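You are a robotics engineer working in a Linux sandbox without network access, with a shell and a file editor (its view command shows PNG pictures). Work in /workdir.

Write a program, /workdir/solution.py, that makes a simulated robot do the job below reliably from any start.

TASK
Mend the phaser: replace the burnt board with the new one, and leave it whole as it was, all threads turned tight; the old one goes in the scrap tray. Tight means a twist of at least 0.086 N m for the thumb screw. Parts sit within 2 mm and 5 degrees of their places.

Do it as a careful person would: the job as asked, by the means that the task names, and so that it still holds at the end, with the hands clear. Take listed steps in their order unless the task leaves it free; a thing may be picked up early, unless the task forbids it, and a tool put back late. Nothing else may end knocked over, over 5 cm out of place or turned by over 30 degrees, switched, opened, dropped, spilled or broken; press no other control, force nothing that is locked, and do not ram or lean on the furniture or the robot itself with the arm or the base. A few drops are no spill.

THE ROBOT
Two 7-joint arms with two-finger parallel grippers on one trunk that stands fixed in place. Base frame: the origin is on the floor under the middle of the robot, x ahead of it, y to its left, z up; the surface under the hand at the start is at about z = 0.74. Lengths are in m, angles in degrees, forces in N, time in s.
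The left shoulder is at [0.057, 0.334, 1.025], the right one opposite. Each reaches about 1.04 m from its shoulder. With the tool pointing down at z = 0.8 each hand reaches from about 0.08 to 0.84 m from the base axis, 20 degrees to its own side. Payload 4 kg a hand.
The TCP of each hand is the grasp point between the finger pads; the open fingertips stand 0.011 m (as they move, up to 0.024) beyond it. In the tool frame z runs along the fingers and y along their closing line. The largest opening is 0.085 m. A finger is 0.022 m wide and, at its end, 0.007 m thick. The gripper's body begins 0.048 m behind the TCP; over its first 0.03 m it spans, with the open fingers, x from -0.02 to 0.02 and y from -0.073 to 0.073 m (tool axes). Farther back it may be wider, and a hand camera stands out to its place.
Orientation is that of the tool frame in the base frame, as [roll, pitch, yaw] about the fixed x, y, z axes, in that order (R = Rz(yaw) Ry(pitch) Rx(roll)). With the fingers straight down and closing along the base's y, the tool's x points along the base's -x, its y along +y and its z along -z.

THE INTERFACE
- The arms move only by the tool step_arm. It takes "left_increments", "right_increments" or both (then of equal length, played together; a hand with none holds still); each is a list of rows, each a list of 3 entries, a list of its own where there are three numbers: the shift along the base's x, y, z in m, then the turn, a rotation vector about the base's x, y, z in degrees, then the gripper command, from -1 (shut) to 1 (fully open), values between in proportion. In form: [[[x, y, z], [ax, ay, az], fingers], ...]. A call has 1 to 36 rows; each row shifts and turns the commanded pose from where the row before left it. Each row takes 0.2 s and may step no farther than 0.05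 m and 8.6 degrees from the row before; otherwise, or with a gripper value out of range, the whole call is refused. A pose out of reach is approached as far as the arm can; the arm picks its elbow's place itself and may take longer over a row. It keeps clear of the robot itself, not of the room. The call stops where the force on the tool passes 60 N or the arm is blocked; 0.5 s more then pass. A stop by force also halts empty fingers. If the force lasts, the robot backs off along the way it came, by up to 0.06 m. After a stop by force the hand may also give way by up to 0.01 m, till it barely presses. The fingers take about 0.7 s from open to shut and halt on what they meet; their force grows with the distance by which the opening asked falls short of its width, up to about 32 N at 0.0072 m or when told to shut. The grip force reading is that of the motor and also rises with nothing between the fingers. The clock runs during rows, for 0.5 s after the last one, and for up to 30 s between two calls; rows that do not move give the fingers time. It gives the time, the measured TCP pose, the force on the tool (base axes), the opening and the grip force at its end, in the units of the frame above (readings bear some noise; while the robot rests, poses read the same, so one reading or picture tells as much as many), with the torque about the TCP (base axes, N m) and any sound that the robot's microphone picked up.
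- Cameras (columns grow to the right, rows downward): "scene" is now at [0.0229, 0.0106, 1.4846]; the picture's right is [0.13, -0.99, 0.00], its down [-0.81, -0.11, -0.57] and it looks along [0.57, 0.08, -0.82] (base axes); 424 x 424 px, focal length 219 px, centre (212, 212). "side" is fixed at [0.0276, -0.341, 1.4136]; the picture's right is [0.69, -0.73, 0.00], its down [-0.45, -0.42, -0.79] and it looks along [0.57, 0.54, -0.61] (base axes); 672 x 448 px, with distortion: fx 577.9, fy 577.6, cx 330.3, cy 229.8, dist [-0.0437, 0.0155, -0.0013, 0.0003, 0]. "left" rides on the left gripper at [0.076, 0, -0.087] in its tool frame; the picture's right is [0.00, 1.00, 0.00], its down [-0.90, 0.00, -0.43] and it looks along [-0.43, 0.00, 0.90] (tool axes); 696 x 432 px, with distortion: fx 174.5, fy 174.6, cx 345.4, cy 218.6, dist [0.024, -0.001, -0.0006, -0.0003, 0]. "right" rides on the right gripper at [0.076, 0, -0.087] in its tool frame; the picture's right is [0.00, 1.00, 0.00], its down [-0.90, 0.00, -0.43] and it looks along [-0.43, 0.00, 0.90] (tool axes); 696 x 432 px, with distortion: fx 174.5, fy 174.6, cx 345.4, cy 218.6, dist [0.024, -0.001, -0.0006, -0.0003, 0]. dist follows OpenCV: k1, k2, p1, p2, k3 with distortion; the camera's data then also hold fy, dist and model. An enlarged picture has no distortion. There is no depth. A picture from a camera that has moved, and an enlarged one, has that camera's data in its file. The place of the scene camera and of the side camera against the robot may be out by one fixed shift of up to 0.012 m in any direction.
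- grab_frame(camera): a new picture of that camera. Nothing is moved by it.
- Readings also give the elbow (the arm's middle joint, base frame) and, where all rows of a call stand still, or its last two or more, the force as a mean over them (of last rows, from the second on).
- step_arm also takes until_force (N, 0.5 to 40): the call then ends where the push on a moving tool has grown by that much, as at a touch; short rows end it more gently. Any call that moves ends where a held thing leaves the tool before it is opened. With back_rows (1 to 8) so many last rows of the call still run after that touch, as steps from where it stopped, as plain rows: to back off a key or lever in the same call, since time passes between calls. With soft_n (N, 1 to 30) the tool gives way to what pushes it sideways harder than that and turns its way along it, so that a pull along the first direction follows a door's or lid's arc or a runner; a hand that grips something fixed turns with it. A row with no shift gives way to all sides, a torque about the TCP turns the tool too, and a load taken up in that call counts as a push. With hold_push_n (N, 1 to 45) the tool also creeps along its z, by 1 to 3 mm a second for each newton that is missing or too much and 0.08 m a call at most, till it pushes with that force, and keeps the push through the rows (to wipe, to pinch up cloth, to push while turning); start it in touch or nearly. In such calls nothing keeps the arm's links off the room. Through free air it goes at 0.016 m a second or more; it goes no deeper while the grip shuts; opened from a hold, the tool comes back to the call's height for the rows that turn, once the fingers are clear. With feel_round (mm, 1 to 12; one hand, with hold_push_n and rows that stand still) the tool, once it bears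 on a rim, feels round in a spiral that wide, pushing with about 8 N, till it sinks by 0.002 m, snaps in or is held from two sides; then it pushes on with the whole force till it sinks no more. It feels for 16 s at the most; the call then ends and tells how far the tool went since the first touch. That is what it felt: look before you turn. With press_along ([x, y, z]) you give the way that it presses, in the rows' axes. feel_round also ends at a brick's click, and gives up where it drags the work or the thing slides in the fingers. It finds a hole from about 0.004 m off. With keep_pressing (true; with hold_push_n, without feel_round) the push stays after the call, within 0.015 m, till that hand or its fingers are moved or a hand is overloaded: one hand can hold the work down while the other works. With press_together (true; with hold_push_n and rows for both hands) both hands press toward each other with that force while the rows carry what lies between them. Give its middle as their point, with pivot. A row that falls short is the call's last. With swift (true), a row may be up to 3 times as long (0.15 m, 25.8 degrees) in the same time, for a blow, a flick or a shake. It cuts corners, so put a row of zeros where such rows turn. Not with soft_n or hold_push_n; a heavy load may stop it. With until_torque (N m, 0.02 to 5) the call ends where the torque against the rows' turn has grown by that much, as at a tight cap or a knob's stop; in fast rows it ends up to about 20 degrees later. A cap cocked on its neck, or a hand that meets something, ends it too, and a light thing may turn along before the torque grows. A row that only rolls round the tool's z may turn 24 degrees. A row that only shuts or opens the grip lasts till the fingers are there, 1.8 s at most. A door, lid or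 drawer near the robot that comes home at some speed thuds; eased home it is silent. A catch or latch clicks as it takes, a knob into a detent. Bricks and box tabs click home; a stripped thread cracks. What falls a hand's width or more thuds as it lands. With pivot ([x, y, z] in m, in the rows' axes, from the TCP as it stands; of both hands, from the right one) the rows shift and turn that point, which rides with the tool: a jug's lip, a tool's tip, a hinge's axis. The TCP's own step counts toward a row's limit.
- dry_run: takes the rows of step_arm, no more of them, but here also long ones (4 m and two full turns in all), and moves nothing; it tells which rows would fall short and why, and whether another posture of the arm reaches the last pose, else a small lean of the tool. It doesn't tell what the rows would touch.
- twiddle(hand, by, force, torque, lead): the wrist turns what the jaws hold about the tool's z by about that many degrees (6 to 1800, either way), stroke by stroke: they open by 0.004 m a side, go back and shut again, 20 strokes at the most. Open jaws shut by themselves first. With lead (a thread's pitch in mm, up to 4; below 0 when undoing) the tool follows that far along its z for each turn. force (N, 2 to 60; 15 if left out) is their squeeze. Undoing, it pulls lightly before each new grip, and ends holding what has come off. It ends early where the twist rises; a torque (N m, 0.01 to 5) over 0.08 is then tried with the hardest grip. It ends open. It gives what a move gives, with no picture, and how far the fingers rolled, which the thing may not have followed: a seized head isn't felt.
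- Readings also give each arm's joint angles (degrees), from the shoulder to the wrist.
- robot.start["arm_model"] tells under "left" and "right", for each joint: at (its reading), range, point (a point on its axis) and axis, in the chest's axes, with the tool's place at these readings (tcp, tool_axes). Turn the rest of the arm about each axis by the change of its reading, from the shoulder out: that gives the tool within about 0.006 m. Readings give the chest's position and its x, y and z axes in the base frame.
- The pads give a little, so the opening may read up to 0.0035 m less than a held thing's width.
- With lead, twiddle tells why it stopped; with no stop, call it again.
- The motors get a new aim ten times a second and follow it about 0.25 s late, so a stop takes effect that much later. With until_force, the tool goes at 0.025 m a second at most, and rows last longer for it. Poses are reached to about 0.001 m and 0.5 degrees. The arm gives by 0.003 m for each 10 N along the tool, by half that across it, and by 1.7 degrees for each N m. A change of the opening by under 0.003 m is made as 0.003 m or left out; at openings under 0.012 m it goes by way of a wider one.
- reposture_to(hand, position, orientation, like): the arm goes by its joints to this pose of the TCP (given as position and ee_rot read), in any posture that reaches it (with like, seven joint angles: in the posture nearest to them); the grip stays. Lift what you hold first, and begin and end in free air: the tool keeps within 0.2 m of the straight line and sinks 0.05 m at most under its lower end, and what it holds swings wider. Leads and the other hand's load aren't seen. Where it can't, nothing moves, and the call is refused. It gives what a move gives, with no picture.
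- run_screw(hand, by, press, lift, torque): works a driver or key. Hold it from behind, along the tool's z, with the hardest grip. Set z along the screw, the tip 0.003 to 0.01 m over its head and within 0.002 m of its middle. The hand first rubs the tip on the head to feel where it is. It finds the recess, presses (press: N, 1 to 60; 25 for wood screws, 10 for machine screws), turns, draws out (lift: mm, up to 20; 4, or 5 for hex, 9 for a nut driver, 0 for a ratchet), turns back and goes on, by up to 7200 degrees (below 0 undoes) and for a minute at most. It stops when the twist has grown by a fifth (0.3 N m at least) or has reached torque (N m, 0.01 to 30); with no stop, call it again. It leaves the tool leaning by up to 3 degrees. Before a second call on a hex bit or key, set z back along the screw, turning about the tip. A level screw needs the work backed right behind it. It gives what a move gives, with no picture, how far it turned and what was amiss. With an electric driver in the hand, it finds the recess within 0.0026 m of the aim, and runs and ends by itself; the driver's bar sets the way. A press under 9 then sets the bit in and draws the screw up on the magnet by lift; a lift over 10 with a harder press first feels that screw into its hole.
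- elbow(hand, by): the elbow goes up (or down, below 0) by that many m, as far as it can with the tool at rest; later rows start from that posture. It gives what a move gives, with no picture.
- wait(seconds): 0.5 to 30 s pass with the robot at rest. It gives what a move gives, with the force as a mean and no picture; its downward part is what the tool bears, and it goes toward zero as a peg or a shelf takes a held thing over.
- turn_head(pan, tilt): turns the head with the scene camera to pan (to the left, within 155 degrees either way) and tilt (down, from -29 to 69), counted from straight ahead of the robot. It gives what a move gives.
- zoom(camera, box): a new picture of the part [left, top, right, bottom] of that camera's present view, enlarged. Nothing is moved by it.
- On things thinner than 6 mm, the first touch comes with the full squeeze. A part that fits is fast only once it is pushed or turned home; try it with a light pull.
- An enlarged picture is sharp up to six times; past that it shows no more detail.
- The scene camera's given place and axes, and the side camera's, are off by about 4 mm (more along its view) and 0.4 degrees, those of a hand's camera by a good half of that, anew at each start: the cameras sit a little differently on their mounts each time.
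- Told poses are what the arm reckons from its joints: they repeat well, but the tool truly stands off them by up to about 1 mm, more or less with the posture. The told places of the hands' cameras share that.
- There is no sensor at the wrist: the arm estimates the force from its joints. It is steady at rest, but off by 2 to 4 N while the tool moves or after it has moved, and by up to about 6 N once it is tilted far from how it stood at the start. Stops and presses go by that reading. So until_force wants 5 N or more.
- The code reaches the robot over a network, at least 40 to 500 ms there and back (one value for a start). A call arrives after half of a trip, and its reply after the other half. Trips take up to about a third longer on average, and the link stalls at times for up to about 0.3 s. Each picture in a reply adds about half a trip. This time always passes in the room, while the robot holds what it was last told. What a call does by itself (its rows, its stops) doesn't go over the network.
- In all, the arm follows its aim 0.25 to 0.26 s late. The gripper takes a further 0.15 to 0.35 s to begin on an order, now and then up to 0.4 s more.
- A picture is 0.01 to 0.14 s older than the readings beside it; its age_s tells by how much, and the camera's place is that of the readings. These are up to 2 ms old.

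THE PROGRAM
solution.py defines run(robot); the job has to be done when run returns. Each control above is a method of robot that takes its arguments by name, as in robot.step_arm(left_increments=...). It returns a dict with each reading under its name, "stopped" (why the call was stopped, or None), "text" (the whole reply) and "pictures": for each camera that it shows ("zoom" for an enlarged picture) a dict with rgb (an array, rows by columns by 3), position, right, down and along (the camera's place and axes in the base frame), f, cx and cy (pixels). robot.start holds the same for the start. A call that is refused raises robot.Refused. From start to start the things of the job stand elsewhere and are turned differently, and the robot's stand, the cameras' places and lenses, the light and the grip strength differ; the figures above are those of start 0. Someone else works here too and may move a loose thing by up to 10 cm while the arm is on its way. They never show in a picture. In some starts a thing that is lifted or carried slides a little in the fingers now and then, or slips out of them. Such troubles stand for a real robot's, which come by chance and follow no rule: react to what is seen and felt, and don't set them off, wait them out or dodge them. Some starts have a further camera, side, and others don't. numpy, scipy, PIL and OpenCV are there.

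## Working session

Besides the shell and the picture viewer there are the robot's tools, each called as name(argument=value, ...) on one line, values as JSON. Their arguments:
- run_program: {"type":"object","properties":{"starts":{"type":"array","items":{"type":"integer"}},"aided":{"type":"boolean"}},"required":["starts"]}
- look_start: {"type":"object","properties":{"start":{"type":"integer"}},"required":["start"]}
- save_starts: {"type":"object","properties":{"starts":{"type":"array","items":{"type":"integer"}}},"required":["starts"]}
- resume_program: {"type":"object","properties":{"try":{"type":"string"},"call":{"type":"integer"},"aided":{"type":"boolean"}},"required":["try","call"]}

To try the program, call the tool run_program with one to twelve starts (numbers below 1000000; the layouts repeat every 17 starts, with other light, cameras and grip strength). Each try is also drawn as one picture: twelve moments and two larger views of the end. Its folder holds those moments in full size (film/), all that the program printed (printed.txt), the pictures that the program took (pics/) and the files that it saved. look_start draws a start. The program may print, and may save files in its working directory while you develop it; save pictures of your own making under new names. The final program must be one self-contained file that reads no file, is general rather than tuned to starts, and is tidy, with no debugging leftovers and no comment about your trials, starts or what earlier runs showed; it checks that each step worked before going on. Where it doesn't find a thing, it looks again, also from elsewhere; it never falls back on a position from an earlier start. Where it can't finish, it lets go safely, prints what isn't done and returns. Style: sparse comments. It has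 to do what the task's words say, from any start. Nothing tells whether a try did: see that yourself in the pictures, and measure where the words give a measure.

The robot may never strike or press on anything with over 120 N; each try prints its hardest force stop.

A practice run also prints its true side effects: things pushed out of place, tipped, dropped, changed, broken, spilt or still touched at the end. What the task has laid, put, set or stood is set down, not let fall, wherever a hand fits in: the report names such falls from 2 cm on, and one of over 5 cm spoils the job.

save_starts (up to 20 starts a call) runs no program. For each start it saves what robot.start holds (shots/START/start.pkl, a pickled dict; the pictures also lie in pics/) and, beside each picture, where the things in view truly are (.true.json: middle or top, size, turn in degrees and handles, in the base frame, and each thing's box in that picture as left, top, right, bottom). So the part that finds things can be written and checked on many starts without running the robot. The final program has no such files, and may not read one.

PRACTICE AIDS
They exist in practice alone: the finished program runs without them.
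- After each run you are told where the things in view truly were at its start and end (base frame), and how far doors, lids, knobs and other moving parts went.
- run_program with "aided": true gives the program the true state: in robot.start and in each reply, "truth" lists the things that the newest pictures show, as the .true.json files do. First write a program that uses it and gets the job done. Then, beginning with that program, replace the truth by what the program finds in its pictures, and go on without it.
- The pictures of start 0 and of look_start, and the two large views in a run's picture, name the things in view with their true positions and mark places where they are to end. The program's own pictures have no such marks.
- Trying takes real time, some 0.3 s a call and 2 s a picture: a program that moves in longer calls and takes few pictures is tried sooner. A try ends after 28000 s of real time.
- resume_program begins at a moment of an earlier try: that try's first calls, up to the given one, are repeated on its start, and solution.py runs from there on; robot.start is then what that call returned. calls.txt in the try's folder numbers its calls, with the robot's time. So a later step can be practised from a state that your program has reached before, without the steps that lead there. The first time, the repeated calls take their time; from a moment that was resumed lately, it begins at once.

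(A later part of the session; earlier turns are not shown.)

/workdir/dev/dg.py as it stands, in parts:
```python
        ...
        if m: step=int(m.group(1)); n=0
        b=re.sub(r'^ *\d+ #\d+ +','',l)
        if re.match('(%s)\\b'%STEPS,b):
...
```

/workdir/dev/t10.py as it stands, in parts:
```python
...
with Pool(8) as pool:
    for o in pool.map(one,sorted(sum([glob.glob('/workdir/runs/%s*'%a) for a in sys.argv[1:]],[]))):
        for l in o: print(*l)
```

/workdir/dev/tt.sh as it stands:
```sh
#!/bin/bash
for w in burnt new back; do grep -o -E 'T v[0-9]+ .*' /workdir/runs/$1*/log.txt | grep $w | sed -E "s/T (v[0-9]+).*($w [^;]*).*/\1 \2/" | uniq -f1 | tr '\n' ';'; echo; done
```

resume_program(try="045_start68", call=84, aided=true)

```text
start 68: the program ran to its end; ended at 571 s after 146 calls; force stops 0; side effects: none; picture: runs/055_start68/film.png
truly, at the start (base frame, m): back plate middle [0.55, 0.04, 0.813], turned -90.0 degrees; new board middle [0.582, 0.253, 0.752], turned 123.0 degrees; thumb screw middle [0.55, 0.093, 0.813], turned -90.0 degrees; thumb screw middle [0.55, -0.013, 0.813], turned -90.0 degrees; scrap top [0.612, -0.143, 0.744], turned -90.0 degrees; pole piece middle [0.532, -0.246, 0.759], turned -90.0 degrees; pole piece middle [0.568, -0.246, 0.759], turned -90.0 degrees; pole piece middle [0.532, -0.278, 0.759], turned -90.0 degrees; pole piece middle [0.568, -0.278, 0.759], turned -90.0 degrees; pole piece middle [0.532, -0.31, 0.759], turned -90.0 degrees; screw block middle [0.505, -0.13, 0.749], turned -90.0 degrees; pole piece middle [0.568, -0.31, 0.759], turned -90.0 degrees; pole block middle [0.55, -0.294, 0.748], turned -90.0 degrees; pole piece middle [0.532, -0.342, 0.759], turned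 -90.0 degrees; pole piece middle [0.568, -0.342, 0.759], turned -90.0 degrees; scrap tray middle [0.612, -0.143, 0.751], turned -90.0 degrees
truly, at the end (base frame, m): back plate middle [0.459, 0.201, 0.748], turned -90.0 degrees; new board middle [0.582, 0.253, 0.752], turned 123.0 degrees; thumb screw middle [0.505, -0.107, 0.759], turned 91.0 degrees; thumb screw middle [0.505, -0.152, 0.759], turned 88.0 degrees; burnt board middle [0.551, 0.053, 0.798], turned -90.0 degrees; scrap top [0.612, -0.143, 0.744], turned -90.0 degrees; pole piece middle [0.532, -0.342, 0.759], turned -90.0 degrees; pole piece middle [0.532, -0.31, 0.759], turned -90.0 degrees; pole piece middle [0.532, -0.278, 0.759], turned -90.0 degrees; bone top nut middle [0.515, 0.451, 0.753], turned 0.0 degrees; pole piece middle [0.532, -0.246, 0.759], turned -90.0 degrees; bush nut middle [0.495, 0.499, 0.752], turned -39.0 degrees; pole piece middle [0.568, -0.342, 0.759], turned -90.0 degrees; pole piece middle [0.568, -0.31, 0.759], turned -90.0 degrees; pole block middle [0.55, -0.294, 0.748], turned -90.0 degrees; pole piece middle [0.568, -0.278, 0.759], turned -90.0 degrees
Stopped: a board doesn't come out of its sockets. Not done: scrapping the burnt board, fitting the new board, putting the plate on.
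ran through at 571 s
```

```bash
cd /workdir && cat > dev/lr.sh <<'EOF'
#!/bin/bash
# lr.sh RUN : compact rescue story
python - "$1" <<'PY'
import sys,glob,re
for d in sorted(glob.glob('/workdir/runs/%s*'%sys.argv[1])):
    name=None; last=None; out=[]
    for l in open(d+'/log.txt'):
        b=re.sub(r'^ *\d+ #\d+ +','',l.rstrip())
        if b.startswith('DROP') or b.startswith('LOST') and not (out and (out[-1].startswith('\nDROP') or out[-1].startswith('\nLOST'))):
            name=re.search('back|burnt|new|thumb',b).group(0); last=None; out.append('\n'+l.split()[1]+' '*0 if 0 else '\n'+b[:70]+' @'+l.split()[1])
        elif b.startswith('T v') and name:
            m=re.search(name+r' [^;]*',b)
            if m and m.group(0)!=last: last=m.group(0); out.append('[%s %s]'%(b.split()[1],last[len(name)+1:]))
        elif re.match(r'retrieve|lay_out|turn_over|unplug|find|set_down|put_back|pick ',b): out.append(b.split()[0])
        elif re.search('Stuck|Error|Refused',b) and b!=out[-1]: out.append(b)
        elif 'STEP' in b: out.append('\n'+b); name=None
    print(d.split('/')[-1],' '.join(out))
PY
EOF
dev/lr.sh 055; cat /tmp/fp.txt
```

```text
055_start68 
=== STEP 3 taking the plate off pick set_down 
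DROP back plate -0.052 0 0.096 0 @#105 retrieve [v2 428 40 748 y-22 t180] find turn_over find pick set_down retrieve [v14 459 201 748 y0 t0] 
=== STEP 4 scrapping the burnt board pick unplug <run_path>.Stuck: a board doesn't come out of its sockets
```

```bash
cd /workdir; ls runs | tail -5; cat /tmp/fp.txt | tail -20; wc -l src/*.py; cat dev/lg.sh; cat dev/lr.sh
```

```text
051_start68
052_start68
053_start68
054_start68
055_start68
   61 src/a_head.py
  214 src/b_see.py
  180 src/b_things.py
  188 src/c_hand.py
  587 src/d_job.py
 1230 total
#!/bin/bash
# lg.sh RUN [from-step] : short log
awk -v s="${2:-0}" '/=== STEP/{split($0,a,"STEP "); on=(a[2]+0>=s)} on' /workdir/runs/$1/log.txt | grep -v -E '   T v|spot v|-> True$|^ *[0-9]+ #[0-9]+ +-> (<|v)|(see_head|check_grip|locate|pick_plate|brace|see_case|strokes) ' | sed -e 's/stopped in row [0-9]* ([a-z]* hand): the force on the tool chang.*/STOP/' -e "s/{'until_force': \([0-9]*\)}/uf\1/" -e 's/  */ /g' | cut -c1-${3:-210}
#!/bin/bash
# lr.sh RUN : compact rescue story
python - "$1" <<'PY'
import sys,glob,re
for d in sorted(glob.glob('/workdir/runs/%s*'%sys.argv[1])):
    name=None; last=None; out=[]
    for l in open(d+'/log.txt'):
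        b=re.sub(r'^ *\d+ #\d+ +','',l.rstrip())
        if b.startswith('DROP') or b.startswith('LOST') and not (out and (out[-1].startswith('\nDROP') or out[-1].startswith('\nLOST'))):
            name=re.search('back|burnt|new|thumb',b).group(0); last=None; out.append('\n'+l.split()[1]+' '*0 if 0 else '\n'+b[:70]+' @'+l.split()[1])
        elif b.startswith('T v') and name:
            m=re.search(name+r' [^;]*',b)
            if m and m.group(0)!=last: last=m.group(0); out.append('[%s %s]'%(b.split()[1],last[len(name)+1:]))
        elif re.match(r'retrieve|lay_out|turn_over|unplug|find|set_down|put_back|pick ',b): out.append(b.split()[0])
        elif re.search('Stuck|Error|Refused',b) and b!=out[-1]: out.append(b)
        elif 'STEP' in b: out.append('\n'+b); name=None
    print(d.split('/')[-1],' '.join(out))
PY
```

```bash
cd /workdir; cat src/d_job.py
```

```text
PACE, STROKE = 0.035, 270.0
SEARCH = [np.zeros(2)] + [turned(angle) @ [radius, 0] for radius in (0.001, 0.002) for angle in (0, 180, 90, 270)]
TORQUE = 0.15
GRIPPED_PUSH, BARE_PUSH, BRACING = 19, 30, (22, 28, 34)


class Job:
    def __init__(self, robot):
        self.robot = robot
        self.right, self.left = self.hands = Hand(robot, 'right'), Hand(robot, 'left')
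        self.pedal = None
        self.seen = {}

    # Moving about

    def other(self, hand):
        return self.left if hand is self.right else self.right

    def park(self, hand):
        home = np.array([0.36, 0.36 * hand.sign, 1.03])
        if np.linalg.norm(hand.aim - home) > 0.01:
            if hand.aim[2] < RIM + 0.04:
                hand.move(at(hand.aim, RIM + 0.04))
            hand.roll(0)
            hand.move(home, 0, (0, 0), step=0.045)

    def travel(self, hand, goal, yaw=None, lean=None, hang=0.0, radius=0.05):
        """Cross the table low, rising only over the pedal, and stop above a goal."""
        self.park(self.other(hand))
        start, yaw0, lean0 = hand.aim.copy(), hand.yaw, hand.lean
        yaw, lean = yaw0 if yaw is None else yaw, lean0 if lean is None else np.asarray(lean, float)
        count = int(np.ceil(max(np.linalg.norm(goal - start) / PACE, (abs(yaw - yaw0) + np.linalg.norm(lean - lean0)) / 8, 1)))
        t = np.linspace(0, 1, count + 1)[:, None]
        path = start + t * (goal - start)
        local = np.abs((path[:, :2] - self.pedal.xy) @ turned(self.pedal.yaw)) - [0.05, 0.08]
        floor = hang + np.where(np.linalg.norm(np.maximum(local, 0), axis=1) < radius, RIM + 0.022, TABLE + 0.04)
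        gaps = np.linalg.norm(path[:, None, :2] - path[None, :, :2], axis=-1)
        path[:, 2] = np.maximum(path[:, 2], (floor - np.maximum(gaps - PACE, 0)).max(1))
        rows = hand.rows(path[0], step=0.01) if path[0, 2] > start[2] + 0.001 else []
        for point, share in zip(path[1:], t[1:, 0]):
            rows += hand.rows(point, yaw0 + share * (yaw - yaw0), lean0 + share * (lean - lean0), step=0.045, turn=8.4)
        hand.go(rows)

    def hover(self, hand, point, yaw=0.0):
        if abs(yaw - hand.yaw) > 40:
            hand.move(at(hand.aim, max(hand.aim[2], TABLE + 0.06)))
            hand.roll(yaw)
        self.travel(hand, point, yaw, hand.lean_for(point))

    def nearer(self, *points):
        """The hand that reaches all of these points with the least lean."""
        return min(self.hands, key=lambda hand: max(np.linalg.norm(hand.lean_for(point)) for point in points))

    # Looking

    def overview(self, point=(0.55, 0.0), half=0.42):
        """An enlarged picture from the head, with both arms out of its way."""
        for hand in self.hands:
            self.park(hand)
        self.robot.turn_head(pan=bearing(point), tilt=50)
        wide = View(self.robot.grab_frame(camera='scene')['pictures']['scene'])
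        return View(self.robot.zoom(camera='scene', box=wide.box(at(point, TABLE), half))['pictures']['zoom'])

    def find(self, thing, guess, within=0.45):
        """Search from the head, then with it turned, then from the hands."""
        def views():
            yield self.overview()
            yield self.overview(guess.xy, 0.25)
            for side in (1, -1):
                yield self.overview((0.55, 0.25 * side), 0.3)
            for hand in self.hands:
                hand.move([0.45, 0.12 * hand.sign, 1.03])
                yield hand.look(at(guess.xy, TABLE), 0.4)
                self.park(hand)

        for view in views():
            pose = spot(view, thing, guess, within)
            if pose and (self.pedal is None or pose.xy[0] < self.pedal.xy[0] + 0.19):
                self.seen[thing.name] = pose
                return pose
        raise Stuck(f"the {thing.name} can't be found")

    def locate(self, hand, thing, guess=None):
        """Hover over a thing and measure it, following it if it has been moved."""
        guess = guess or self.seen[thing.name]
        for attempt in range(6):
            aside = turned(120 * attempt) @ [-0.025, 0] * (attempt > 1)
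            self.hover(hand, at(guess.xy + aside, guess.z + 0.07))
            view = hand.look(guess.point(), thing.half)
            pose = measure(view, thing, guess)
            if pose and thing is NEW_BOARD:
                pose = long_end(view, pose)
            if pose and apart(pose.xy, guess.xy) < 0.02:
                self.seen[thing.name] = pose
                return pose
            guess = pose or spot(hand.look(), thing, guess, 0.14) or self.find(thing, guess)
        raise Stuck(f"the {thing.name} can't be made out")

    def both_sides(self, hand, pose, half, attempt):
        """Two views of a place from opposite sides."""
        hand.grip(0.085)
        self.hover(hand, at(pose.xy, PLATE_ON + 0.075 + 0.008 * attempt))
        views = []
        for yaw in (hand.sign * (180 - 10 * attempt), 0):
            hand.roll(yaw)
            views.append(hand.look(pose.point(), half))
        return views

    def sight(self, hand, thing):
        """The rough pose of a thing that may lie askew and at any height."""
        guess = self.seen[thing.name]
        for attempt in range(4):
            pose = triangulate(self.both_sides(hand, guess._replace(z=TABLE + 0.03), 0.16, attempt), thing, guess)
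            if pose and apart(pose.xy, guess.xy) < 0.03:
                self.seen[thing.name] = pose
                return pose
            guess = pose or self.find(thing, guess._replace(z=thing.down))
        raise Stuck(f"the {thing.name} can't be made out")

    def calibrate(self, hand):
        """Learn where the hand's camera truly sits on it."""
        guess = self.pedal._replace(z=PLATE_ON)
        for attempt in range(4):
            views = self.both_sides(hand, guess, 0.085, attempt)
            poses = [measure(view, PEDAL, guess, 0.008) for view in views]
            if all(poses) and abs(poses[0].z - poses[1].z) < 0.002:
                hand.camera_shift += camera_error(views, CLOSED, poses, PLATE_ON)
                return self.locate(hand, PEDAL, guess)._replace(z=RIM)
        raise Stuck("the pedal can't be made out")

    def probe(self, hand, point, push=0):
        """Feel for a point with the shut fingers, and push on it if asked; tells how far above it they were stopped."""
        hand.grip(0)
        self.travel(hand, point + 0.012 * UP, lean=hand.lean_for(point + 0.012 * UP))
        if hand.touch(point[2] - 0.006) and push:
            hand.press(push, point[2] - 0.004)
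            hand.ease()
        height = hand.pos[2] - 0.008 * np.sin(np.radians(np.linalg.norm(hand.lean))) - point[2]
        hand.move(hand.aim + 0.012 * UP)
        return height

    def see_case(self, hand):
        """Measure the open pedal from above."""
        for attempt in range(3):
            self.hover(hand, self.pedal.point(0.012 * attempt, SOCKETS_AT / 2, 0.07))
            view = hand.look(self.pedal.point(), 0.08)
            pose, share = fit(view, CASE, self.pedal, 0.004, 3)
            if share > 0.5:
                self.pedal = pose
                return view
        raise Stuck("the open pedal can't be made out")

    def free_spot(self, hands, radius):
        """The bare piece of table nearest to the pedal that these hands reach."""
        plan = Plan(self.overview(), self.pedal.xy, 0.45, TABLE, 0.004)
        distance = np.linalg.norm(plan.grid[..., :2] - self.pedal.xy, axis=-1)
        before = plan.grid[..., 0] < self.pedal.xy[0]
        colour = np.dstack([plan.warm / 0.09, plan.yellow / 0.09, plan.light / 0.45])
        table = np.median(colour[plan.seen & before & (distance > 0.1) & (distance < 0.2)], axis=0)
        bare = plan.seen & (np.abs(colour - table).max(-1) < 1) & (np.abs(plan.light - cv2.medianBlur(plan.light, 5)) < 0.15)
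        room = cv2.distanceTransform(np.pad(bare, 1).astype(np.uint8), cv2.DIST_L2, 5)[1:-1, 1:-1] * plan.cell
        fits = before & (room > radius + 0.025)
        for point in plan.grid[fits][np.argsort(distance[fits])]:
            if point[0] > 0.3 and all(hand.reaches(point + 0.1 * UP) for hand in hands):
                return point[:2]
        raise Stuck('there is no free place on the table')

    # Handling

    def pick(self, hand, thing, pose, yaw, lean):
        """Grip a thing that has just been measured; tells whether it is held."""
        grasp, loose = thing.grasp, pose.z == thing.down
        hand.grip(grasp.opening)
        hand.roll(yaw)
        hand.move(pose.point(z=grasp.grip + 0.022), yaw, lean)
        hand.touch(pose.z + grasp.grip, 8, 0.004)
        low = hand.pos[2] < pose.z + grasp.grip + 0.004
        if low and (not loose or measure_near(hand.look(pose.point(), thing.half), thing, pose)):
            hand.settle(pose.point(z=grasp.grip))
            if hand.clasp(thing, pose):
                return True
        hand.move(pose.point(z=grasp.grip + 0.03))
        return False

    def pick_for(self, hand, thing, seat):
        """Pick a thing off the table in such a way that this hand can also seat it; tells whether it is held."""
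        pose, ways = self.locate(hand, thing), []
        for flip, angle in product((0, 180), np.arange(-12, 12.1, 0.5)):
            start, end = hand.yaw_for(pose.yaw + flip), hand.yaw_for(seat.yaw + flip)
            if None not in (start, end):
                first, last = angle * turned(start)[:, 1], angle * turned(end)[:, 1]
                if hand.reaches(pose.point(z=0.05), first) and hand.reaches(at(seat.xy, RIM + 0.036), last):
                    ways.append((abs(angle) + abs(start) / 400 + abs(end) / 200, start, first))
        if ways:
            return self.pick(hand, thing, pose, *min(ways, key=lambda way: way[0])[1:])
        return self.lay_out(thing)

    def lay_out(self, thing):
        """Move a thing that lies askew or awkwardly far off to a free place on the table."""
        place = self.free_spot(self.hands, thing.grasp.radius)
        in_case = thing is not PLATE and apart(self.seen[thing.name].xy, self.pedal.xy) < 0.03
        hand = self.right if in_case else self.nearer(self.seen[thing.name].point(z=0.05))
        pose = self.sight(hand, thing)
        lean = hand.lean_for(pose.point(z=0.03), turned(pose.yaw)[:, 1] if thing is PLATE else None)
        yaw = pose.yaw if thing is PLATE else self.pedal.yaw if in_case or not lean.any() else bearing(lean) - 90
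        hand.grip(thing.grasp.opening + 0.008)
        self.hover(hand, at(pose.xy, RIM + 0.05), hand.yaw_for(yaw, 180))
        hand.move(pose.point(z=thing.grasp.top + 0.015), lean=lean)
        hand.touch(TABLE + 0.004)
        hand.move(hand.aim + 0.002 * UP)
        if hand.clasp(thing, pose._replace(z=hand.pos[2] - thing.grasp.grip)):
            if in_case and hand.pos[2] < RIM:
                self.unplug()
            self.set_down(hand, Pose(place, thing.down, pose.yaw), 0.025)
        return False

    def carry(self, hand, pose, above):
        grasp = hand.held.thing.grasp
        goal, yaw, lean = hand.grip_for(pose)
        self.travel(hand, goal + above * UP, yaw, lean, grasp.grip + grasp.hang, grasp.radius)
        if hand.aim[2] > goal[2] + above + 0.002:
            hand.move(goal + above * UP, step=0.01)

    def carry_to(self, hand, holder, y, z, above):
        """Carry the held thing over a place in the block or the tray, following that if it has been moved."""
        for attempt in range(6):
            guess = self.seen[holder.name]
            self.carry(hand, guess.moved(0, y, z)._replace(yaw=0), above + 0.01 * attempt)
            pose = measure(hand.look(guess.point(), holder.half), holder, guess)
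            self.seen[holder.name] = pose or spot(hand.look(), holder, guess, 0.14) or self.find(holder, guess)
            if pose and apart(pose.xy, guess.xy) < 0.02:
                return pose.moved(0, y, z)._replace(yaw=0)
        raise Stuck(f"the {holder.name} can't be made out")

    def check_grip(self, hand):
        """See where the held thing sits in the fingers now; tells whether it could be seen."""
        thing = hand.held.thing
        pose = measure_near(hand.look(hand.carried().point(), thing.half), thing, hand.carried())
        if pose:
            hand.hold(thing, pose)
        return pose is not None

    def insert(self, hand, pose, depth, slack):
        """Lower the held part into its seat, trying round about if it catches; tells whether it got there."""
        goal, yaw, lean = hand.grip_for(pose)
        hand.move(goal + (depth + 0.004) * UP, yaw, lean, step=0.01)
        for offset in SEARCH:
            hand.settle(goal + at(offset, depth + 0.002))
            if not hand.touch(goal[2] - 0.005):
                break
            if hand.pos[2] < goal[2] + slack:
                return True
            hand.move(at(hand.aim, goal[2] + depth + 0.003))
        return False

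    def plug_in(self, hand, seat):
        """Ease the held board's plugs into the sockets' mouths and push; tells whether they went in."""
        goal, yaw, lean = hand.grip_for(seat)
        hand.move(goal + 0.012 * UP, yaw, lean, step=0.01)
        for offset in SEARCH[:5]:
            hand.settle(goal + at(offset, 0.009))
            hand.move(goal + at(offset, 0.0035), step=0.001)
            hand.wiggle()
            hand.press(GRIPPED_PUSH, goal[2] + 0.002)
            hand.ease()
            if hand.pos[2] < goal[2] + 0.003:
                return True
            hand.move(goal + at(offset, 0.01), step=0.003)
        return False

    def release(self, hand, thing):
        hand.grip(thing.grasp.opening)
        hand.move(hand.aim + 0.025 * UP)

    def set_down(self, hand, pose, above=0.012):
        """Carry the held thing to a place and let go of it where it stands."""
        thing = hand.held.thing
        self.carry(hand, pose, above)
        hand.touch(hand.grip_for(pose)[0][2] - 0.008)
        self.seen[thing.name] = hand.carried()._replace(z=pose.z)
        self.release(hand, thing)

    def put_back(self, hand):
        """Lay the held thing down where it came from, so that it can be taken afresh."""
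        self.set_down(hand, self.seen[hand.held.thing.name])
        return False

    def turn_over(self, thing, underside):
        """Lift an upturned thing by its edges, and let the other hand take it by its handle and set it down."""
        giver = self.nearer(self.find(underside, self.seen[thing.name]._replace(z=underside.down), 0.35).point(z=0.05))
        taker, meeting = self.other(giver), at(self.free_spot(self.hands, thing.grasp.radius), TABLE + 0.15)
        giver.grip(0.085)
        pose = self.locate(giver, underside)
        yaw = giver.yaw_for(pose.yaw + 90, 180)
        if not self.pick(giver, underside, pose, yaw, giver.lean_for(pose.point(z=0.02), turned(yaw)[:, 1])):
            return False
        self.carry(giver, Pose(meeting[:2], underside.down, pose.yaw), 0.03)
        giver.move(meeting, 90 * giver.sign, (-90 * giver.sign, 0))
        face = meeting + [0, giver.sign * EDGE_GRIP, 0]
        taker.grip(thing.grasp.opening)
        taker.move(face + [0, taker.sign * 0.06, 0], 0, (-90 * taker.sign, 0))
        taker.move(face + [0, taker.sign * thing.grasp.grip, 0], step=0.008)
        keeper = taker if taker.clasp(thing, Pose(face[:2], face[2], 0)) else giver
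        idle = self.other(keeper)
        idle.grip(0.075)
        idle.move(idle.aim + [0, idle.sign * 0.1, 0])
        keeper.move(lean=(0, 0))
        self.set_down(keeper, Pose(meeting[:2], keeper.held.thing.down, 180), 0.025)
        return False

    def retrieve(self, thing, underside):
        """Look for a thing that has slipped out of the fingers; tells whether it lies flat on the table."""
        hand = self.nearer(self.seen[thing.name].point(z=0.05))
        try:
            pose = self.sight(hand, thing)
        except Stuck:
            return self.turn_over(thing, underside)
        if pose.z < thing.down + 0.008 and apart(pose.xy, self.seen[TRAY.name].xy) > 0.05:
            with suppress(Stuck):
                return self.locate(hand, thing, pose._replace(z=thing.down))
        return self.lay_out(thing)

    def patiently(self, step, *arguments):
        """Repeat a step, which looks afresh each time, until it reports success."""
        for _ in range(8):
            try:
                if step(*arguments):
                    return
            except Lost as lost:
                thing, self.seen[thing.name] = lost.args
                if thing is not SCREW:
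                    self.patiently(self.retrieve, *SIDES[thing.name])
        raise Stuck('it failed time and again')

    # The screws

    def screw_hand(self, side):
        return self.nearer(self.pedal.point(0, side * SCREW_AT, 0.025))

    def see_head(self, hand, guess, lean):
        """Measure a standing screw from just above it, or give None."""
        hand.grip(BY_HEAD.opening)
        hand.roll(0)
        self.travel(hand, guess.point(z=0.036), 0, lean)
        return measure_head(hand.look(guess.point(z=0.012), 0.04), guess)

    def strokes(self, hand, count, way):
        """Spin a loose screw, clockwise from above if way is 1, following its thread."""
        ends = sorted((0, hand.sign * STROKE), reverse=way > 0)
        for _ in range(count):
            rows = hand.grip_row(BY_HEAD.opening) + hand.roll_rows(ends[0]) + [hand.row()] + hand.grip_row(0)
            hand.go(rows + hand.roll_rows(ends[1], -way * PITCH * STROKE / 360))

    def undo_screw(self, side):
        hand, seat = self.screw_hand(side), self.pedal.moved(0, side * SCREW_AT)._replace(z=PLATE_ON)
        lean = hand.lean_for(seat.point(z=0.02))
        screw = self.see_head(hand, seat, lean)
        if not screw or not self.pick(hand, SCREW, screw, 0, lean):
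            return False
        hand.held = None
        self.strokes(hand, 8, -1)
        if not any('come off' in hand.twiddle(by=-720, lead=-PITCH * 1000) for _ in range(4)):
            raise Stuck("a thumb screw doesn't come out")
        hand.opening = 0
        hand.move(hand.aim + 0.012 * UP, step=0.004)
        hand.roll(0)
        hand.hold(SCREW, Pose(hand.pos[:2], hand.pos[2] - BY_HEAD.grip, 0))
        self.park_screw(hand, side)
        return True

    def park_screw(self, hand, side):
        """Stand the held screw in its hole in the block."""
        for _ in range(3):
            hole = self.carry_to(hand, BLOCK, side * PARKED_AT, 0, 0.045)
            self.check_grip(hand)
            if self.insert(hand, hole, SHANK, SHANK / 2):
                return self.release(hand, SCREW)
        raise Stuck("a thumb screw doesn't go into the block")

    def start_screw(self, hand, side):
        """Take a screw from the block and stand it on its thread; gives the hole's pose, or None."""
        seat = self.pedal.moved(0, side * SCREW_AT)._replace(z=PLATE_ON, yaw=0)
        lean = hand.lean_for(seat.point(z=0.023))
        screw = self.see_head(hand, self.locate(hand, BLOCK).moved(0, side * PARKED_AT)._replace(yaw=0), lean)
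        if not screw or not self.pick(hand, SCREW, screw, 0, lean):
            return None
        self.carry(hand, seat, 0.03)
        hole, share = fit(hand.look(seat.point(z=0.015), 0.04), HOLE, seat, 0.003, 0)
        hole = hole if share > 0.5 else seat
        if self.check_grip(hand) and self.insert(hand, hole.moved(z=THREAD), SHANK - THREAD, 0.0023):
            return hole
        return self.park_screw(hand, side)

    def tighten(self, hand, hole):
        """Turn a screw until its twist has halted the fingers at once twice running, since one stop may be noise."""
        halts = 0
        for _ in range(9):
            reached = 'torque asked' in hand.twiddle(by=720, lead=PITCH * 1000, torque=TORQUE)
            halts = halts + 1 if reached and abs(hand.reply['fingers rolled']) < 12 else 0
            if halts == 2:
                return
            hand.grip(BY_HEAD.opening)
            hand.settle(hole.point(z=BY_HEAD.grip))
        raise Stuck("a thumb screw doesn't tighten")

    def fit_screw(self, side):
        hand = self.screw_hand(side)
        hole = self.start_screw(hand, side)
        if not hole:
            return False
        hand.grip(BY_HEAD.opening)
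        hand.move(lean=hand.lean_for(hole.point(z=0.02)))
        hand.settle(hole.point(z=THREAD + BY_HEAD.grip))
        self.strokes(hand, 7, 1)
        self.tighten(hand, hole)
        self.release(hand, SCREW)
        if self.probe(hand, hole.point(z=HEAD_TOP)) < 0.002:
            return True
        self.patiently(self.undo_screw, side)
        return False

    # The plate

    def take_plate_off(self):
        if PLATE.name in self.seen:
            return True
        hand = self.nearer(self.pedal.point(z=0.04))
        place = Pose(self.free_spot([hand], BY_PAD.radius), PLATE_DOWN, self.pedal.yaw)
        hand.grip(0.085)
        plate = self.locate(hand, PEDAL)
        if not self.pick(hand, PLATE, plate, plate.yaw, hand.lean_for(plate.point(z=0.026), turned(plate.yaw)[:, 1])):
            return False
        self.set_down(hand, place)
        return True

    def put_plate_on(self):
        hand = self.nearer(self.seen[PLATE.name].point(z=0.05), self.pedal.point(z=0.04))
        hand.grip(0.085)
        self.see_case(hand)
        seat = self.pedal._replace(z=PLATE_ON)
        if not self.pick_for(hand, PLATE, seat):
            return False
        self.carry(hand, seat, 0.012)
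        if not (self.check_grip(hand) and self.insert(hand, seat, 0.0025, 0.001)):
            return self.put_back(hand)
        self.release(hand, PLATE)
        height = self.probe(hand, seat.point(z=BY_PAD.top))
        hand.grip(0.085)
        plate = self.locate(hand, PEDAL, seat)
        if height < 0.0017 and apart(plate.xy, seat.xy) < 0.004 and abs(plate.yaw - seat.yaw) < 3:
            self.pedal = plate._replace(z=RIM)
            return True
        del self.seen[PLATE.name]
        self.patiently(self.take_plate_off)
        return False

    # The boards

    def brace(self):
        """Set the shut left fingers on the screw post at the pedal's end, coming in low."""
        hand, end = self.left, turned(self.pedal.yaw)[:, 1]
        yaw, lean = self.pedal.yaw + 90, -60 * turned(self.pedal.yaw)[:, 0]
        press = self.pedal.point(0, SCREW_AT - 0.001) + attitude(yaw, lean).apply([0.011, 0, 0.003])
        hand.opening = 0
        hand.move(press + at(0.08 * end, 0.07), yaw, lean, step=0.04)
        hand.move(press + 0.01 * UP, step=0.02)
        if not hand.touch(press[2] - 0.006):
            raise Stuck("the pedal's screw post isn't felt")

    def unbrace(self):
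        self.left.ease()
        self.left.move(self.left.aim + 0.012 * UP)
        self.left.move(self.left.aim + at(0.08 * turned(self.pedal.yaw)[:, 1], 0.06))
        self.left.move([0.36, 0.36, 1.03], 0, (0, 0), step=0.045)

    def unplug(self):
        """Pull out the board that the right hand grips, while the left one holds the pedal down in its jig."""
        hand, start = self.right, self.right.aim.copy()
        self.brace()
        try:
            for force in BRACING:
                self.left.press(force, RIM - 0.015)
                hand.move(start + 0.016 * UP, step=0.002)
                popped = 'heard: pop' in hand.reply['text']
                case, share = fit(hand.look(self.pedal.point(), 0.08), CASE, self.pedal, 0.004, 3)
                if popped or (share > 0.45 and apart(case.xy, self.pedal.xy) < 0.003):
                    return
                hand.move(start, step=0.002)
        finally:
            self.unbrace()
        raise Stuck("a board doesn't come out of its sockets")

    def pull_burnt_board(self, hand):
        view = self.see_case(hand)
        seats = [self.pedal.moved(0, way * SOCKETS_AT, BOARD_IN - RIM) for way in (1, -1)]
        board = max(seats, key=lambda seat: fit(view, BOARD, seat, 0.001, 0)[1])
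        if self.pick(hand, BURNT_BOARD, board, board.yaw, hand.lean_for(board.point(z=0.05), turned(board.yaw)[:, 1])):
            self.unplug()

    def scrap_burnt_board(self):
        hand = self.right
        hand.grip(0.085)
        if BURNT_BOARD.name in self.seen:
            self.pick_for(hand, BURNT_BOARD, self.pedal)
        else:
            self.pull_burnt_board(hand)
        if not hand.held:
            return False
        place = self.carry_to(hand, TRAY, 0, BY_CAP.hang, 0.04)
        self.set_down(hand, place)
        hand.grip(0.085)
        if not spot(hand.look(place.point(), 0.08), SCRAP, place, 0.05):
            raise Lost(BURNT_BOARD, place)
        return True

    def see_sockets(self, hand):
        """The pose that a board takes in the empty sockets, with y toward the long one."""
        view = self.see_case(hand)
        for case in (self.pedal, self.pedal._replace(yaw=self.pedal.yaw + 180)):
            if fit(view, SOCKETS, case, 0.001, 0)[1] > 0.45:
                return case.moved(0, SOCKETS_AT, BOARD_IN - RIM)
        return None

    def fit_new_board(self):
        hand = self.nearer(self.seen[NEW_BOARD.name].point(z=0.05), self.pedal.point(z=0.036))
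        hand.grip(0.05)
        seat = self.see_sockets(hand)
        if not seat or not self.pick_for(hand, NEW_BOARD, seat):
            return False
        self.carry(hand, seat, 0.035)
        if not (self.check_grip(hand) and self.plug_in(hand, seat)):
            return self.put_back(hand)
        self.release(hand, NEW_BOARD)
        cap = seat.point(z=BY_CAP.top)
        hand = min((hand, *self.hands), key=lambda hand: np.linalg.norm(hand.lean_for(cap + 0.012 * UP)))
        for _ in range(2):
            self.probe(hand, cap, BARE_PUSH)
            if self.probe(hand, cap) < 0.001:
                return True
        raise Lost(NEW_BOARD, seat)

    # The whole job

    def look_round(self):
        self.pedal = self.find(PEDAL._replace(spot=spot_pedals), Pose(np.array([0.4, 0.0]), PLATE_ON, 0))._replace(z=RIM)
        view = self.overview()
        for thing in (BLOCK, TRAY, NEW_BOARD):
            guess = self.pedal._replace(z=thing.down)
            self.seen[thing.name] = spot(view, thing, guess, 0.45) or self.find(thing, guess)
        for hand in (self.left, self.right):
            self.pedal = self.calibrate(hand)
        return True

    def steps(self):
        return [('finding the parts', self.look_round),
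                ('undoing the right screw', self.undo_screw, -1),
                ('undoing the left screw', self.undo_screw, 1),
                ('taking the plate off', self.take_plate_off),
                ('scrapping the burnt board', self.scrap_burnt_board),
                ('fitting the new board', self.fit_new_board),
                ('putting the plate on', self.put_plate_on),
                ('tightening the left screw', self.fit_screw, 1),
                ('tightening the right screw', self.fit_screw, -1)]

    def withdraw(self):
        """Set down whatever is held, and take both hands clear."""
        for hand in self.hands:
            with suppress(Stuck, Lost, self.robot.Refused):
                if hand.held:
                    hand.touch(TABLE)
            with suppress(Stuck, self.robot.Refused):
                hand.grip(min(hand.width + 0.012, 0.085))
                self.park(hand)


def run(robot):
    job = Job(robot)
    steps = job.steps()
    try:
        while steps:
            job.patiently(*steps[0][1:])
            del steps[0]
    except Exception as trouble:
        print(f'Stopped: {trouble}. Not done: {", ".join(step[0] for step in steps)}.')
    job.withdraw()
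```

```bash
cd /workdir; cat src/c_hand.py src/a_head.py
```

```text
Held = namedtuple('Held', 'thing offset yaw')


class Hand:
    """One arm. Its positions are those of the point between the fingertips."""

    def __init__(self, robot, side):
        self.robot, self.side = robot, side
        self.sign = 1 if side == 'left' else -1
        self.shoulder = np.array([0.06, 0.335 * self.sign, 1.025])
        self.camera_shift = np.zeros(3)
        self.held = None
        self.read(robot.wait(seconds=0.5))
        self.opening = self.width
        self.sync()
        self.wide = View(robot.grab_frame(camera=side)['pictures'][side])
        self.camera_axes = self.rot.inv().apply(self.wide.axes)
        self.camera_offset = self.pos + self.rot.apply(CAMERA) - self.wide.position

    def read(self, reply):
        self.reply = reply
        self.rot = Rot.from_euler('xyz', reply[self.side + '_ee_rot'], degrees=True)
        self.pos = reply[self.side + '_position'] + TIP * self.rot.apply(UP)
        self.width, self.force = reply[self.side + '_width'], np.array(reply[self.side + '_wrist_force'])
        return reply

    def sync(self):
        """Take the measured pose for the commanded one."""
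        self.aim, self.aim_rot = self.pos.copy(), self.rot
        along = self.rot.apply(UP)
        tilt = np.cross(-UP, along)[:2]
        self.lean = tilt * np.degrees(np.arctan2(np.linalg.norm(tilt), -along[2])) / max(np.linalg.norm(tilt), 1e-9)
        upright = Rot.from_rotvec([*-self.lean, 0], degrees=True) * self.rot * DOWN.inv()
        about = self.sign * (140 - self.reply[self.side + '_joint angles'][6])
        self.yaw = about + wrap(upright.as_rotvec(degrees=True)[2] - about)

    def yaw_for(self, yaw, period=360.0):
        """The smallest equivalent of a yaw that the wrist can roll to, or None."""
        options = [y for y in wrap(yaw, period) + period * np.arange(-2, 3) if -15 <= y * self.sign <= 280]
        return min(options, key=abs, default=None)

    def reaches(self, point, lean=(0, 0)):
        return np.linalg.norm(point - WRIST * attitude(0, lean).apply(UP) - self.shoulder) <= REACH

    def lean_for(self, point, axis=None):
        """The least lean, about a given level axis or the best one, that brings a point within reach."""
        away = (point - self.shoulder)[:2]
        best = np.array([away[1], -away[0]]) / np.linalg.norm(away)
        axis = best if axis is None else axis * np.copysign(1, axis @ best)
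        return next((angle * axis for angle in np.arange(0, 45, 0.25) if self.reaches(point, angle * axis)), 45 * axis)

    def row(self, point=None, rot=None):
        """The row that takes the commanded pose there."""
        point, rot = self.aim if point is None else point, self.aim_rot if rot is None else rot
        turn = np.round((rot * self.aim_rot.inv()).as_rotvec(degrees=True), 1)
        rot = Rot.from_rotvec(turn, degrees=True) * self.aim_rot
        swing = TIP * (rot.apply(UP) - self.aim_rot.apply(UP))
        shift = np.round(point - self.aim - swing, 4)
        self.aim, self.aim_rot = self.aim + shift + swing, rot
        return [shift.tolist(), turn.tolist(), float(np.clip(self.opening / 0.0425 - 1, -1, 1))]

    def rows(self, point=None, yaw=None, lean=None, step=0.03, turn=8.0):
        start, yaw0, lean0 = self.aim.copy(), self.yaw, self.lean
        point = start if point is None else np.asarray(point, float)
        self.yaw = yaw0 if yaw is None else yaw
        self.lean = lean0 if lean is None else np.asarray(lean, float)
        angle = abs(self.yaw - yaw0) + np.linalg.norm(self.lean - lean0)
        count = max(1, int(np.ceil(max(np.linalg.norm(point - start) / step, angle / turn))))
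        return [self.row(start + t * (point - start), attitude(yaw0 + t * (self.yaw - yaw0), lean0 + t * (self.lean - lean0)))
                for t in np.arange(1, count + 1) / count]

    def roll_rows(self, yaw, rise=0.0):
        """Quick rows that only roll about the tool's z."""
        count = max(1, int(np.ceil(abs(yaw - self.yaw) / 23.5)))
        turn, self.yaw = Rot.from_euler('z', (self.yaw - yaw) / count, degrees=True), yaw
        return [self.row(point, self.aim_rot * turn) for point in np.linspace(self.aim, self.aim + rise * UP, count + 1)[1:]]

    def grip_row(self, opening):
        self.opening = opening
        return [self.row()]

    def play(self, rows, **options):
        """Run rows; tells whether they were stopped."""
        for first in range(0, len(rows), 36):
            stopped = self.read(self.robot.step_arm(**{self.side + '_increments': rows[first:first + 36]}, **options))['stopped']
            if stopped:
                self.sync()
            if self.held and (self.width < 0.008 or f'({self.side} hand): the held thing left' in (stopped or '')):
                lost, self.held = Lost(self.held.thing, self.carried()), None
                raise lost
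            if stopped:
                return True
        return False

    def go(self, rows):
        """Run rows to their end. An empty hand may be halted as it lifts off something, and then goes on."""
        goal = self.aim.copy(), self.yaw, self.lean
        if self.play(rows + [self.row()]):
            if 'left the tool' not in self.reply['stopped']:
                raise Stuck(f'the {self.side} arm was stopped ({self.reply["stopped"]})')
            self.move(*goal, step=0.01)

    def move(self, point=None, yaw=None, lean=None, step=0.03):
        self.go(self.rows(point, yaw, lean, step))

    def roll(self, yaw):
        if abs(yaw - self.yaw) > 1:
            self.go(self.roll_rows(yaw))

    def grip(self, opening):
        if opening > 0:
            self.held = None
        self.play(self.grip_row(opening))

    def settle(self, point):
        """Go to a point and trim off what the arm misses it by."""
        self.move(point, step=0.01)
        for _ in range(3):
            if apart(self.pos, point) < 0.0003:
                break
            self.aim[:2] += 0.7 * (self.pos - self.aim)[:2]
            self.move(point)

    def touch(self, z, force=6, step=0.002):
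        """Go down to a height; tells whether something was met first."""
        met = self.play(self.rows(at(self.aim, z), step=step), until_force=force)
        if self.pos[2] > self.aim[2] + 0.0012:
            met = True
            self.move(at(self.aim, self.pos[2]))
        return met

    def press(self, force, floor):
        """Bear down with a force, or till a floor is reached. The bending arm also pushes sideways:
        give way to that, and steer against any skid."""
        start = self.pos.copy()
        for _ in range(15):
            if self.force[2] > force or self.pos[2] < floor:
                break
            self.move(self.aim + at(0.0005 * self.force + 0.6 * (start - self.pos), -0.003))

    def ease(self):
        self.move(self.pos, step=0.005)

    def wiggle(self, radius=0.002):
        """Circle out from the commanded place and back."""
        middle = self.aim.copy()
        radii = radius * np.interp(range(24), (-1, 9, 17, 23), (0, 1, 1, 0))
        self.go([self.row(middle + at(turned(45 * k) @ [r, 0], 0)) for k, r in enumerate(radii)])

    def twiddle(self, **options):
        self.read(self.robot.twiddle(hand=self.side, **options))
        self.sync()
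        return self.reply['stopped'] or ''

    def hold(self, thing, pose):
        """Note where a gripped thing sits in the fingers."""
        self.held = Held(thing, self.rot.inv().apply(pose.point() - self.pos), pose.yaw - self.yaw)

    def clasp(self, thing, pose):
        """Shut the fingers on a thing; tells whether they found its width, and opens them again if not."""
        self.grip(0)
        if abs(self.width - thing.grasp.width) < 0.003:
            self.hold(thing, pose)
        else:
            self.grip(thing.grasp.opening)
        return self.held is not None

    def carried(self):
        point = self.pos + self.rot.apply(self.held.offset)
        return Pose(point[:2], point[2], self.yaw + self.held.yaw)

    def grip_for(self, pose):
        """The fingertips' place, yaw and lean that bring the held thing to a pose, as level as it is now."""
        yaw = self.yaw_for(pose.yaw - self.held.yaw)
        yaw = self.yaw + wrap(pose.yaw - self.held.yaw - self.yaw) if yaw is None else yaw
        lean = turned(yaw - self.yaw) @ self.lean
        return pose.point() - attitude(yaw, lean).apply(self.held.offset), yaw, lean

    def look(self, point=None, half=None):
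        """A picture from the hand's camera, enlarged round a point if one is given."""
        if point is None:
            picture = self.robot.grab_frame(camera=self.side)['pictures'][self.side]
        else:
            self.wide.position, self.wide.axes = self.pos + self.rot.apply(CAMERA), self.rot.apply(self.camera_axes)
            picture = self.robot.zoom(camera=self.side, box=self.wide.box(point, half))['pictures']['zoom']
        return View(picture, self.camera_offset + self.rot.apply(self.camera_shift), (self.pos - TIP * self.rot.apply(UP), self.rot, self.width))
"""Mend the phaser: open it, swap the burnt board for the new one, close it and tighten both thumb screws."""
from collections import namedtuple
from contextlib import suppress
from itertools import product

import cv2
import numpy as np
from scipy.optimize import least_squares
from scipy.spatial.transform import Rotation as Rot

TABLE = 0.74
UP = np.array([0.0, 0.0, 1.0])
DOWN = Rot.from_euler('xyz', [180, 0, 180], degrees=True)
TIP = 0.024     # from the TCP out to the fingertips
WRIST = 0.3335  # from the fingertips back to the wrist's centre
CAMERA = np.array([0.0757, 0, -0.0872 - TIP])  # from the fingertips, in tool axes
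REACH = 0.726   # from the shoulder to the wrist's centre, with the elbow still bent


class Stuck(Exception):
    """The job can't go on."""


class Lost(Exception):
    """A thing has left the fingers or isn't where it was put. Carries the thing and its last pose."""


class Pose(namedtuple('Pose', 'xy z yaw')):
    """Where a thing stands. At yaw 0 its long side runs along y."""

    def point(self, x=0.0, y=0.0, z=0.0):
        return at(self.xy + turned(self.yaw) @ [x, y], self.z + z)

    def moved(self, x=0.0, y=0.0, z=0.0):
        return Pose(self.point(x, y)[:2], self.z + z, self.yaw)


def turned(yaw):
    c, s = np.cos(np.radians(yaw)), np.sin(np.radians(yaw))
    return np.array([[c, -s], [s, c]])


def wrap(angle, period=360.0):
    return (angle + period / 2) % period - period / 2


def bearing(vector):
    return float(np.degrees(np.arctan2(vector[1], vector[0])))


def at(xy, z):
    return np.array([xy[0], xy[1], z])


def apart(a, b):
    return float(np.linalg.norm(np.asarray(a)[:2] - np.asarray(b)[:2]))


def attitude(yaw, lean=(0, 0)):
    """The tool pointing down, turned by yaw, then leant by a level rotation vector."""
    return Rot.from_rotvec([lean[0], lean[1], 0], degrees=True) * Rot.from_euler('z', yaw, degrees=True) * DOWN
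```

```bash
cd /workdir; dev/lg.sh 055_start68 4 260 | tail -70; ps aux | grep python | head
```

```text
 494 #177 === STEP 4 scrapping the burnt board
 494 #177 scrap_burnt_board 
 495 #178 pull_burnt_board R
 497 #180 fit v17 244 <549.9 40.4 807.5 y0.4> q0.77 from <549.8 40.6 807.5 y0.0>
 497 #180 fit v17 130 <550.6 54.4 788.5 y0.4> q0.54 from <549.8 54.4 788.5 y0.4>
 497 #180 fit v17 130 <550.8 26.6 788.5 y0.4> q0.39 from <550.0 26.4 788.5 y0.4>
 497 #180 pick R burnt board <549.8 54.4 788.5 y0.4> 0.4006 [0.0000 -0.0000]
 502 #183 * r uf8 [549.5 54.6 791.5] [-179.8, -0.1, -179.9] F [-0.4, -3.4, 0.8] w 0.0279 
 506 #187 settled [0.5 0.2 0.2] lean [ 0. -0.] yaw 0.4 J [20, 63, -46, 61, 42, 72, 119]
 508 #188 unplug 
 516 #191 * l uf6 [552.1 120.1 823.2] [-178.9, -61.4, -90.1] F [-1.7, 4.6, -2.5] w 0.0 STOP
 531 #206 press l 22 n 15 dpos [ -0.6 5.1 -40.1] daim [ -2.8 2.3 -45. ] F [-1.6 6.9 6.6]
 534 #208 fit v18 244 <548.9 36.5 807.5 y-1.4> q0.22 from <549.9 40.4 807.5 y0.4>
 542 #214 press l 28 n 5 dpos [-0. -0.6 0.3] daim [ -0.5 4.2 -15. ] F [-1.6 0.2 30.7]
 544 #216 fit v19 244 <550.0 42.5 807.5 y-0.7> q0.27 from <549.9 40.4 807.5 y0.4>
 548 #218 press l 34 n 1 dpos [0. 0. 0.] daim [-0.8 0.1 -3. ] F [-0.5 -0.2 35.1]
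 550 #220 fit v20 244 <550.5 43.6 807.5 y-0.7> q0.24 from <549.9 40.4 807.5 y0.4>
 562 #225 <run_path>.Stuck: a board doesn't come out of its sockets
 562 #225 withdraw 
 564 #226 * r uf6 [551.6 52.9 797.2] [-179.9, -0.5, 179.3] F [-2.5, -3.0, 1.0] w 0.0183 STOP
```

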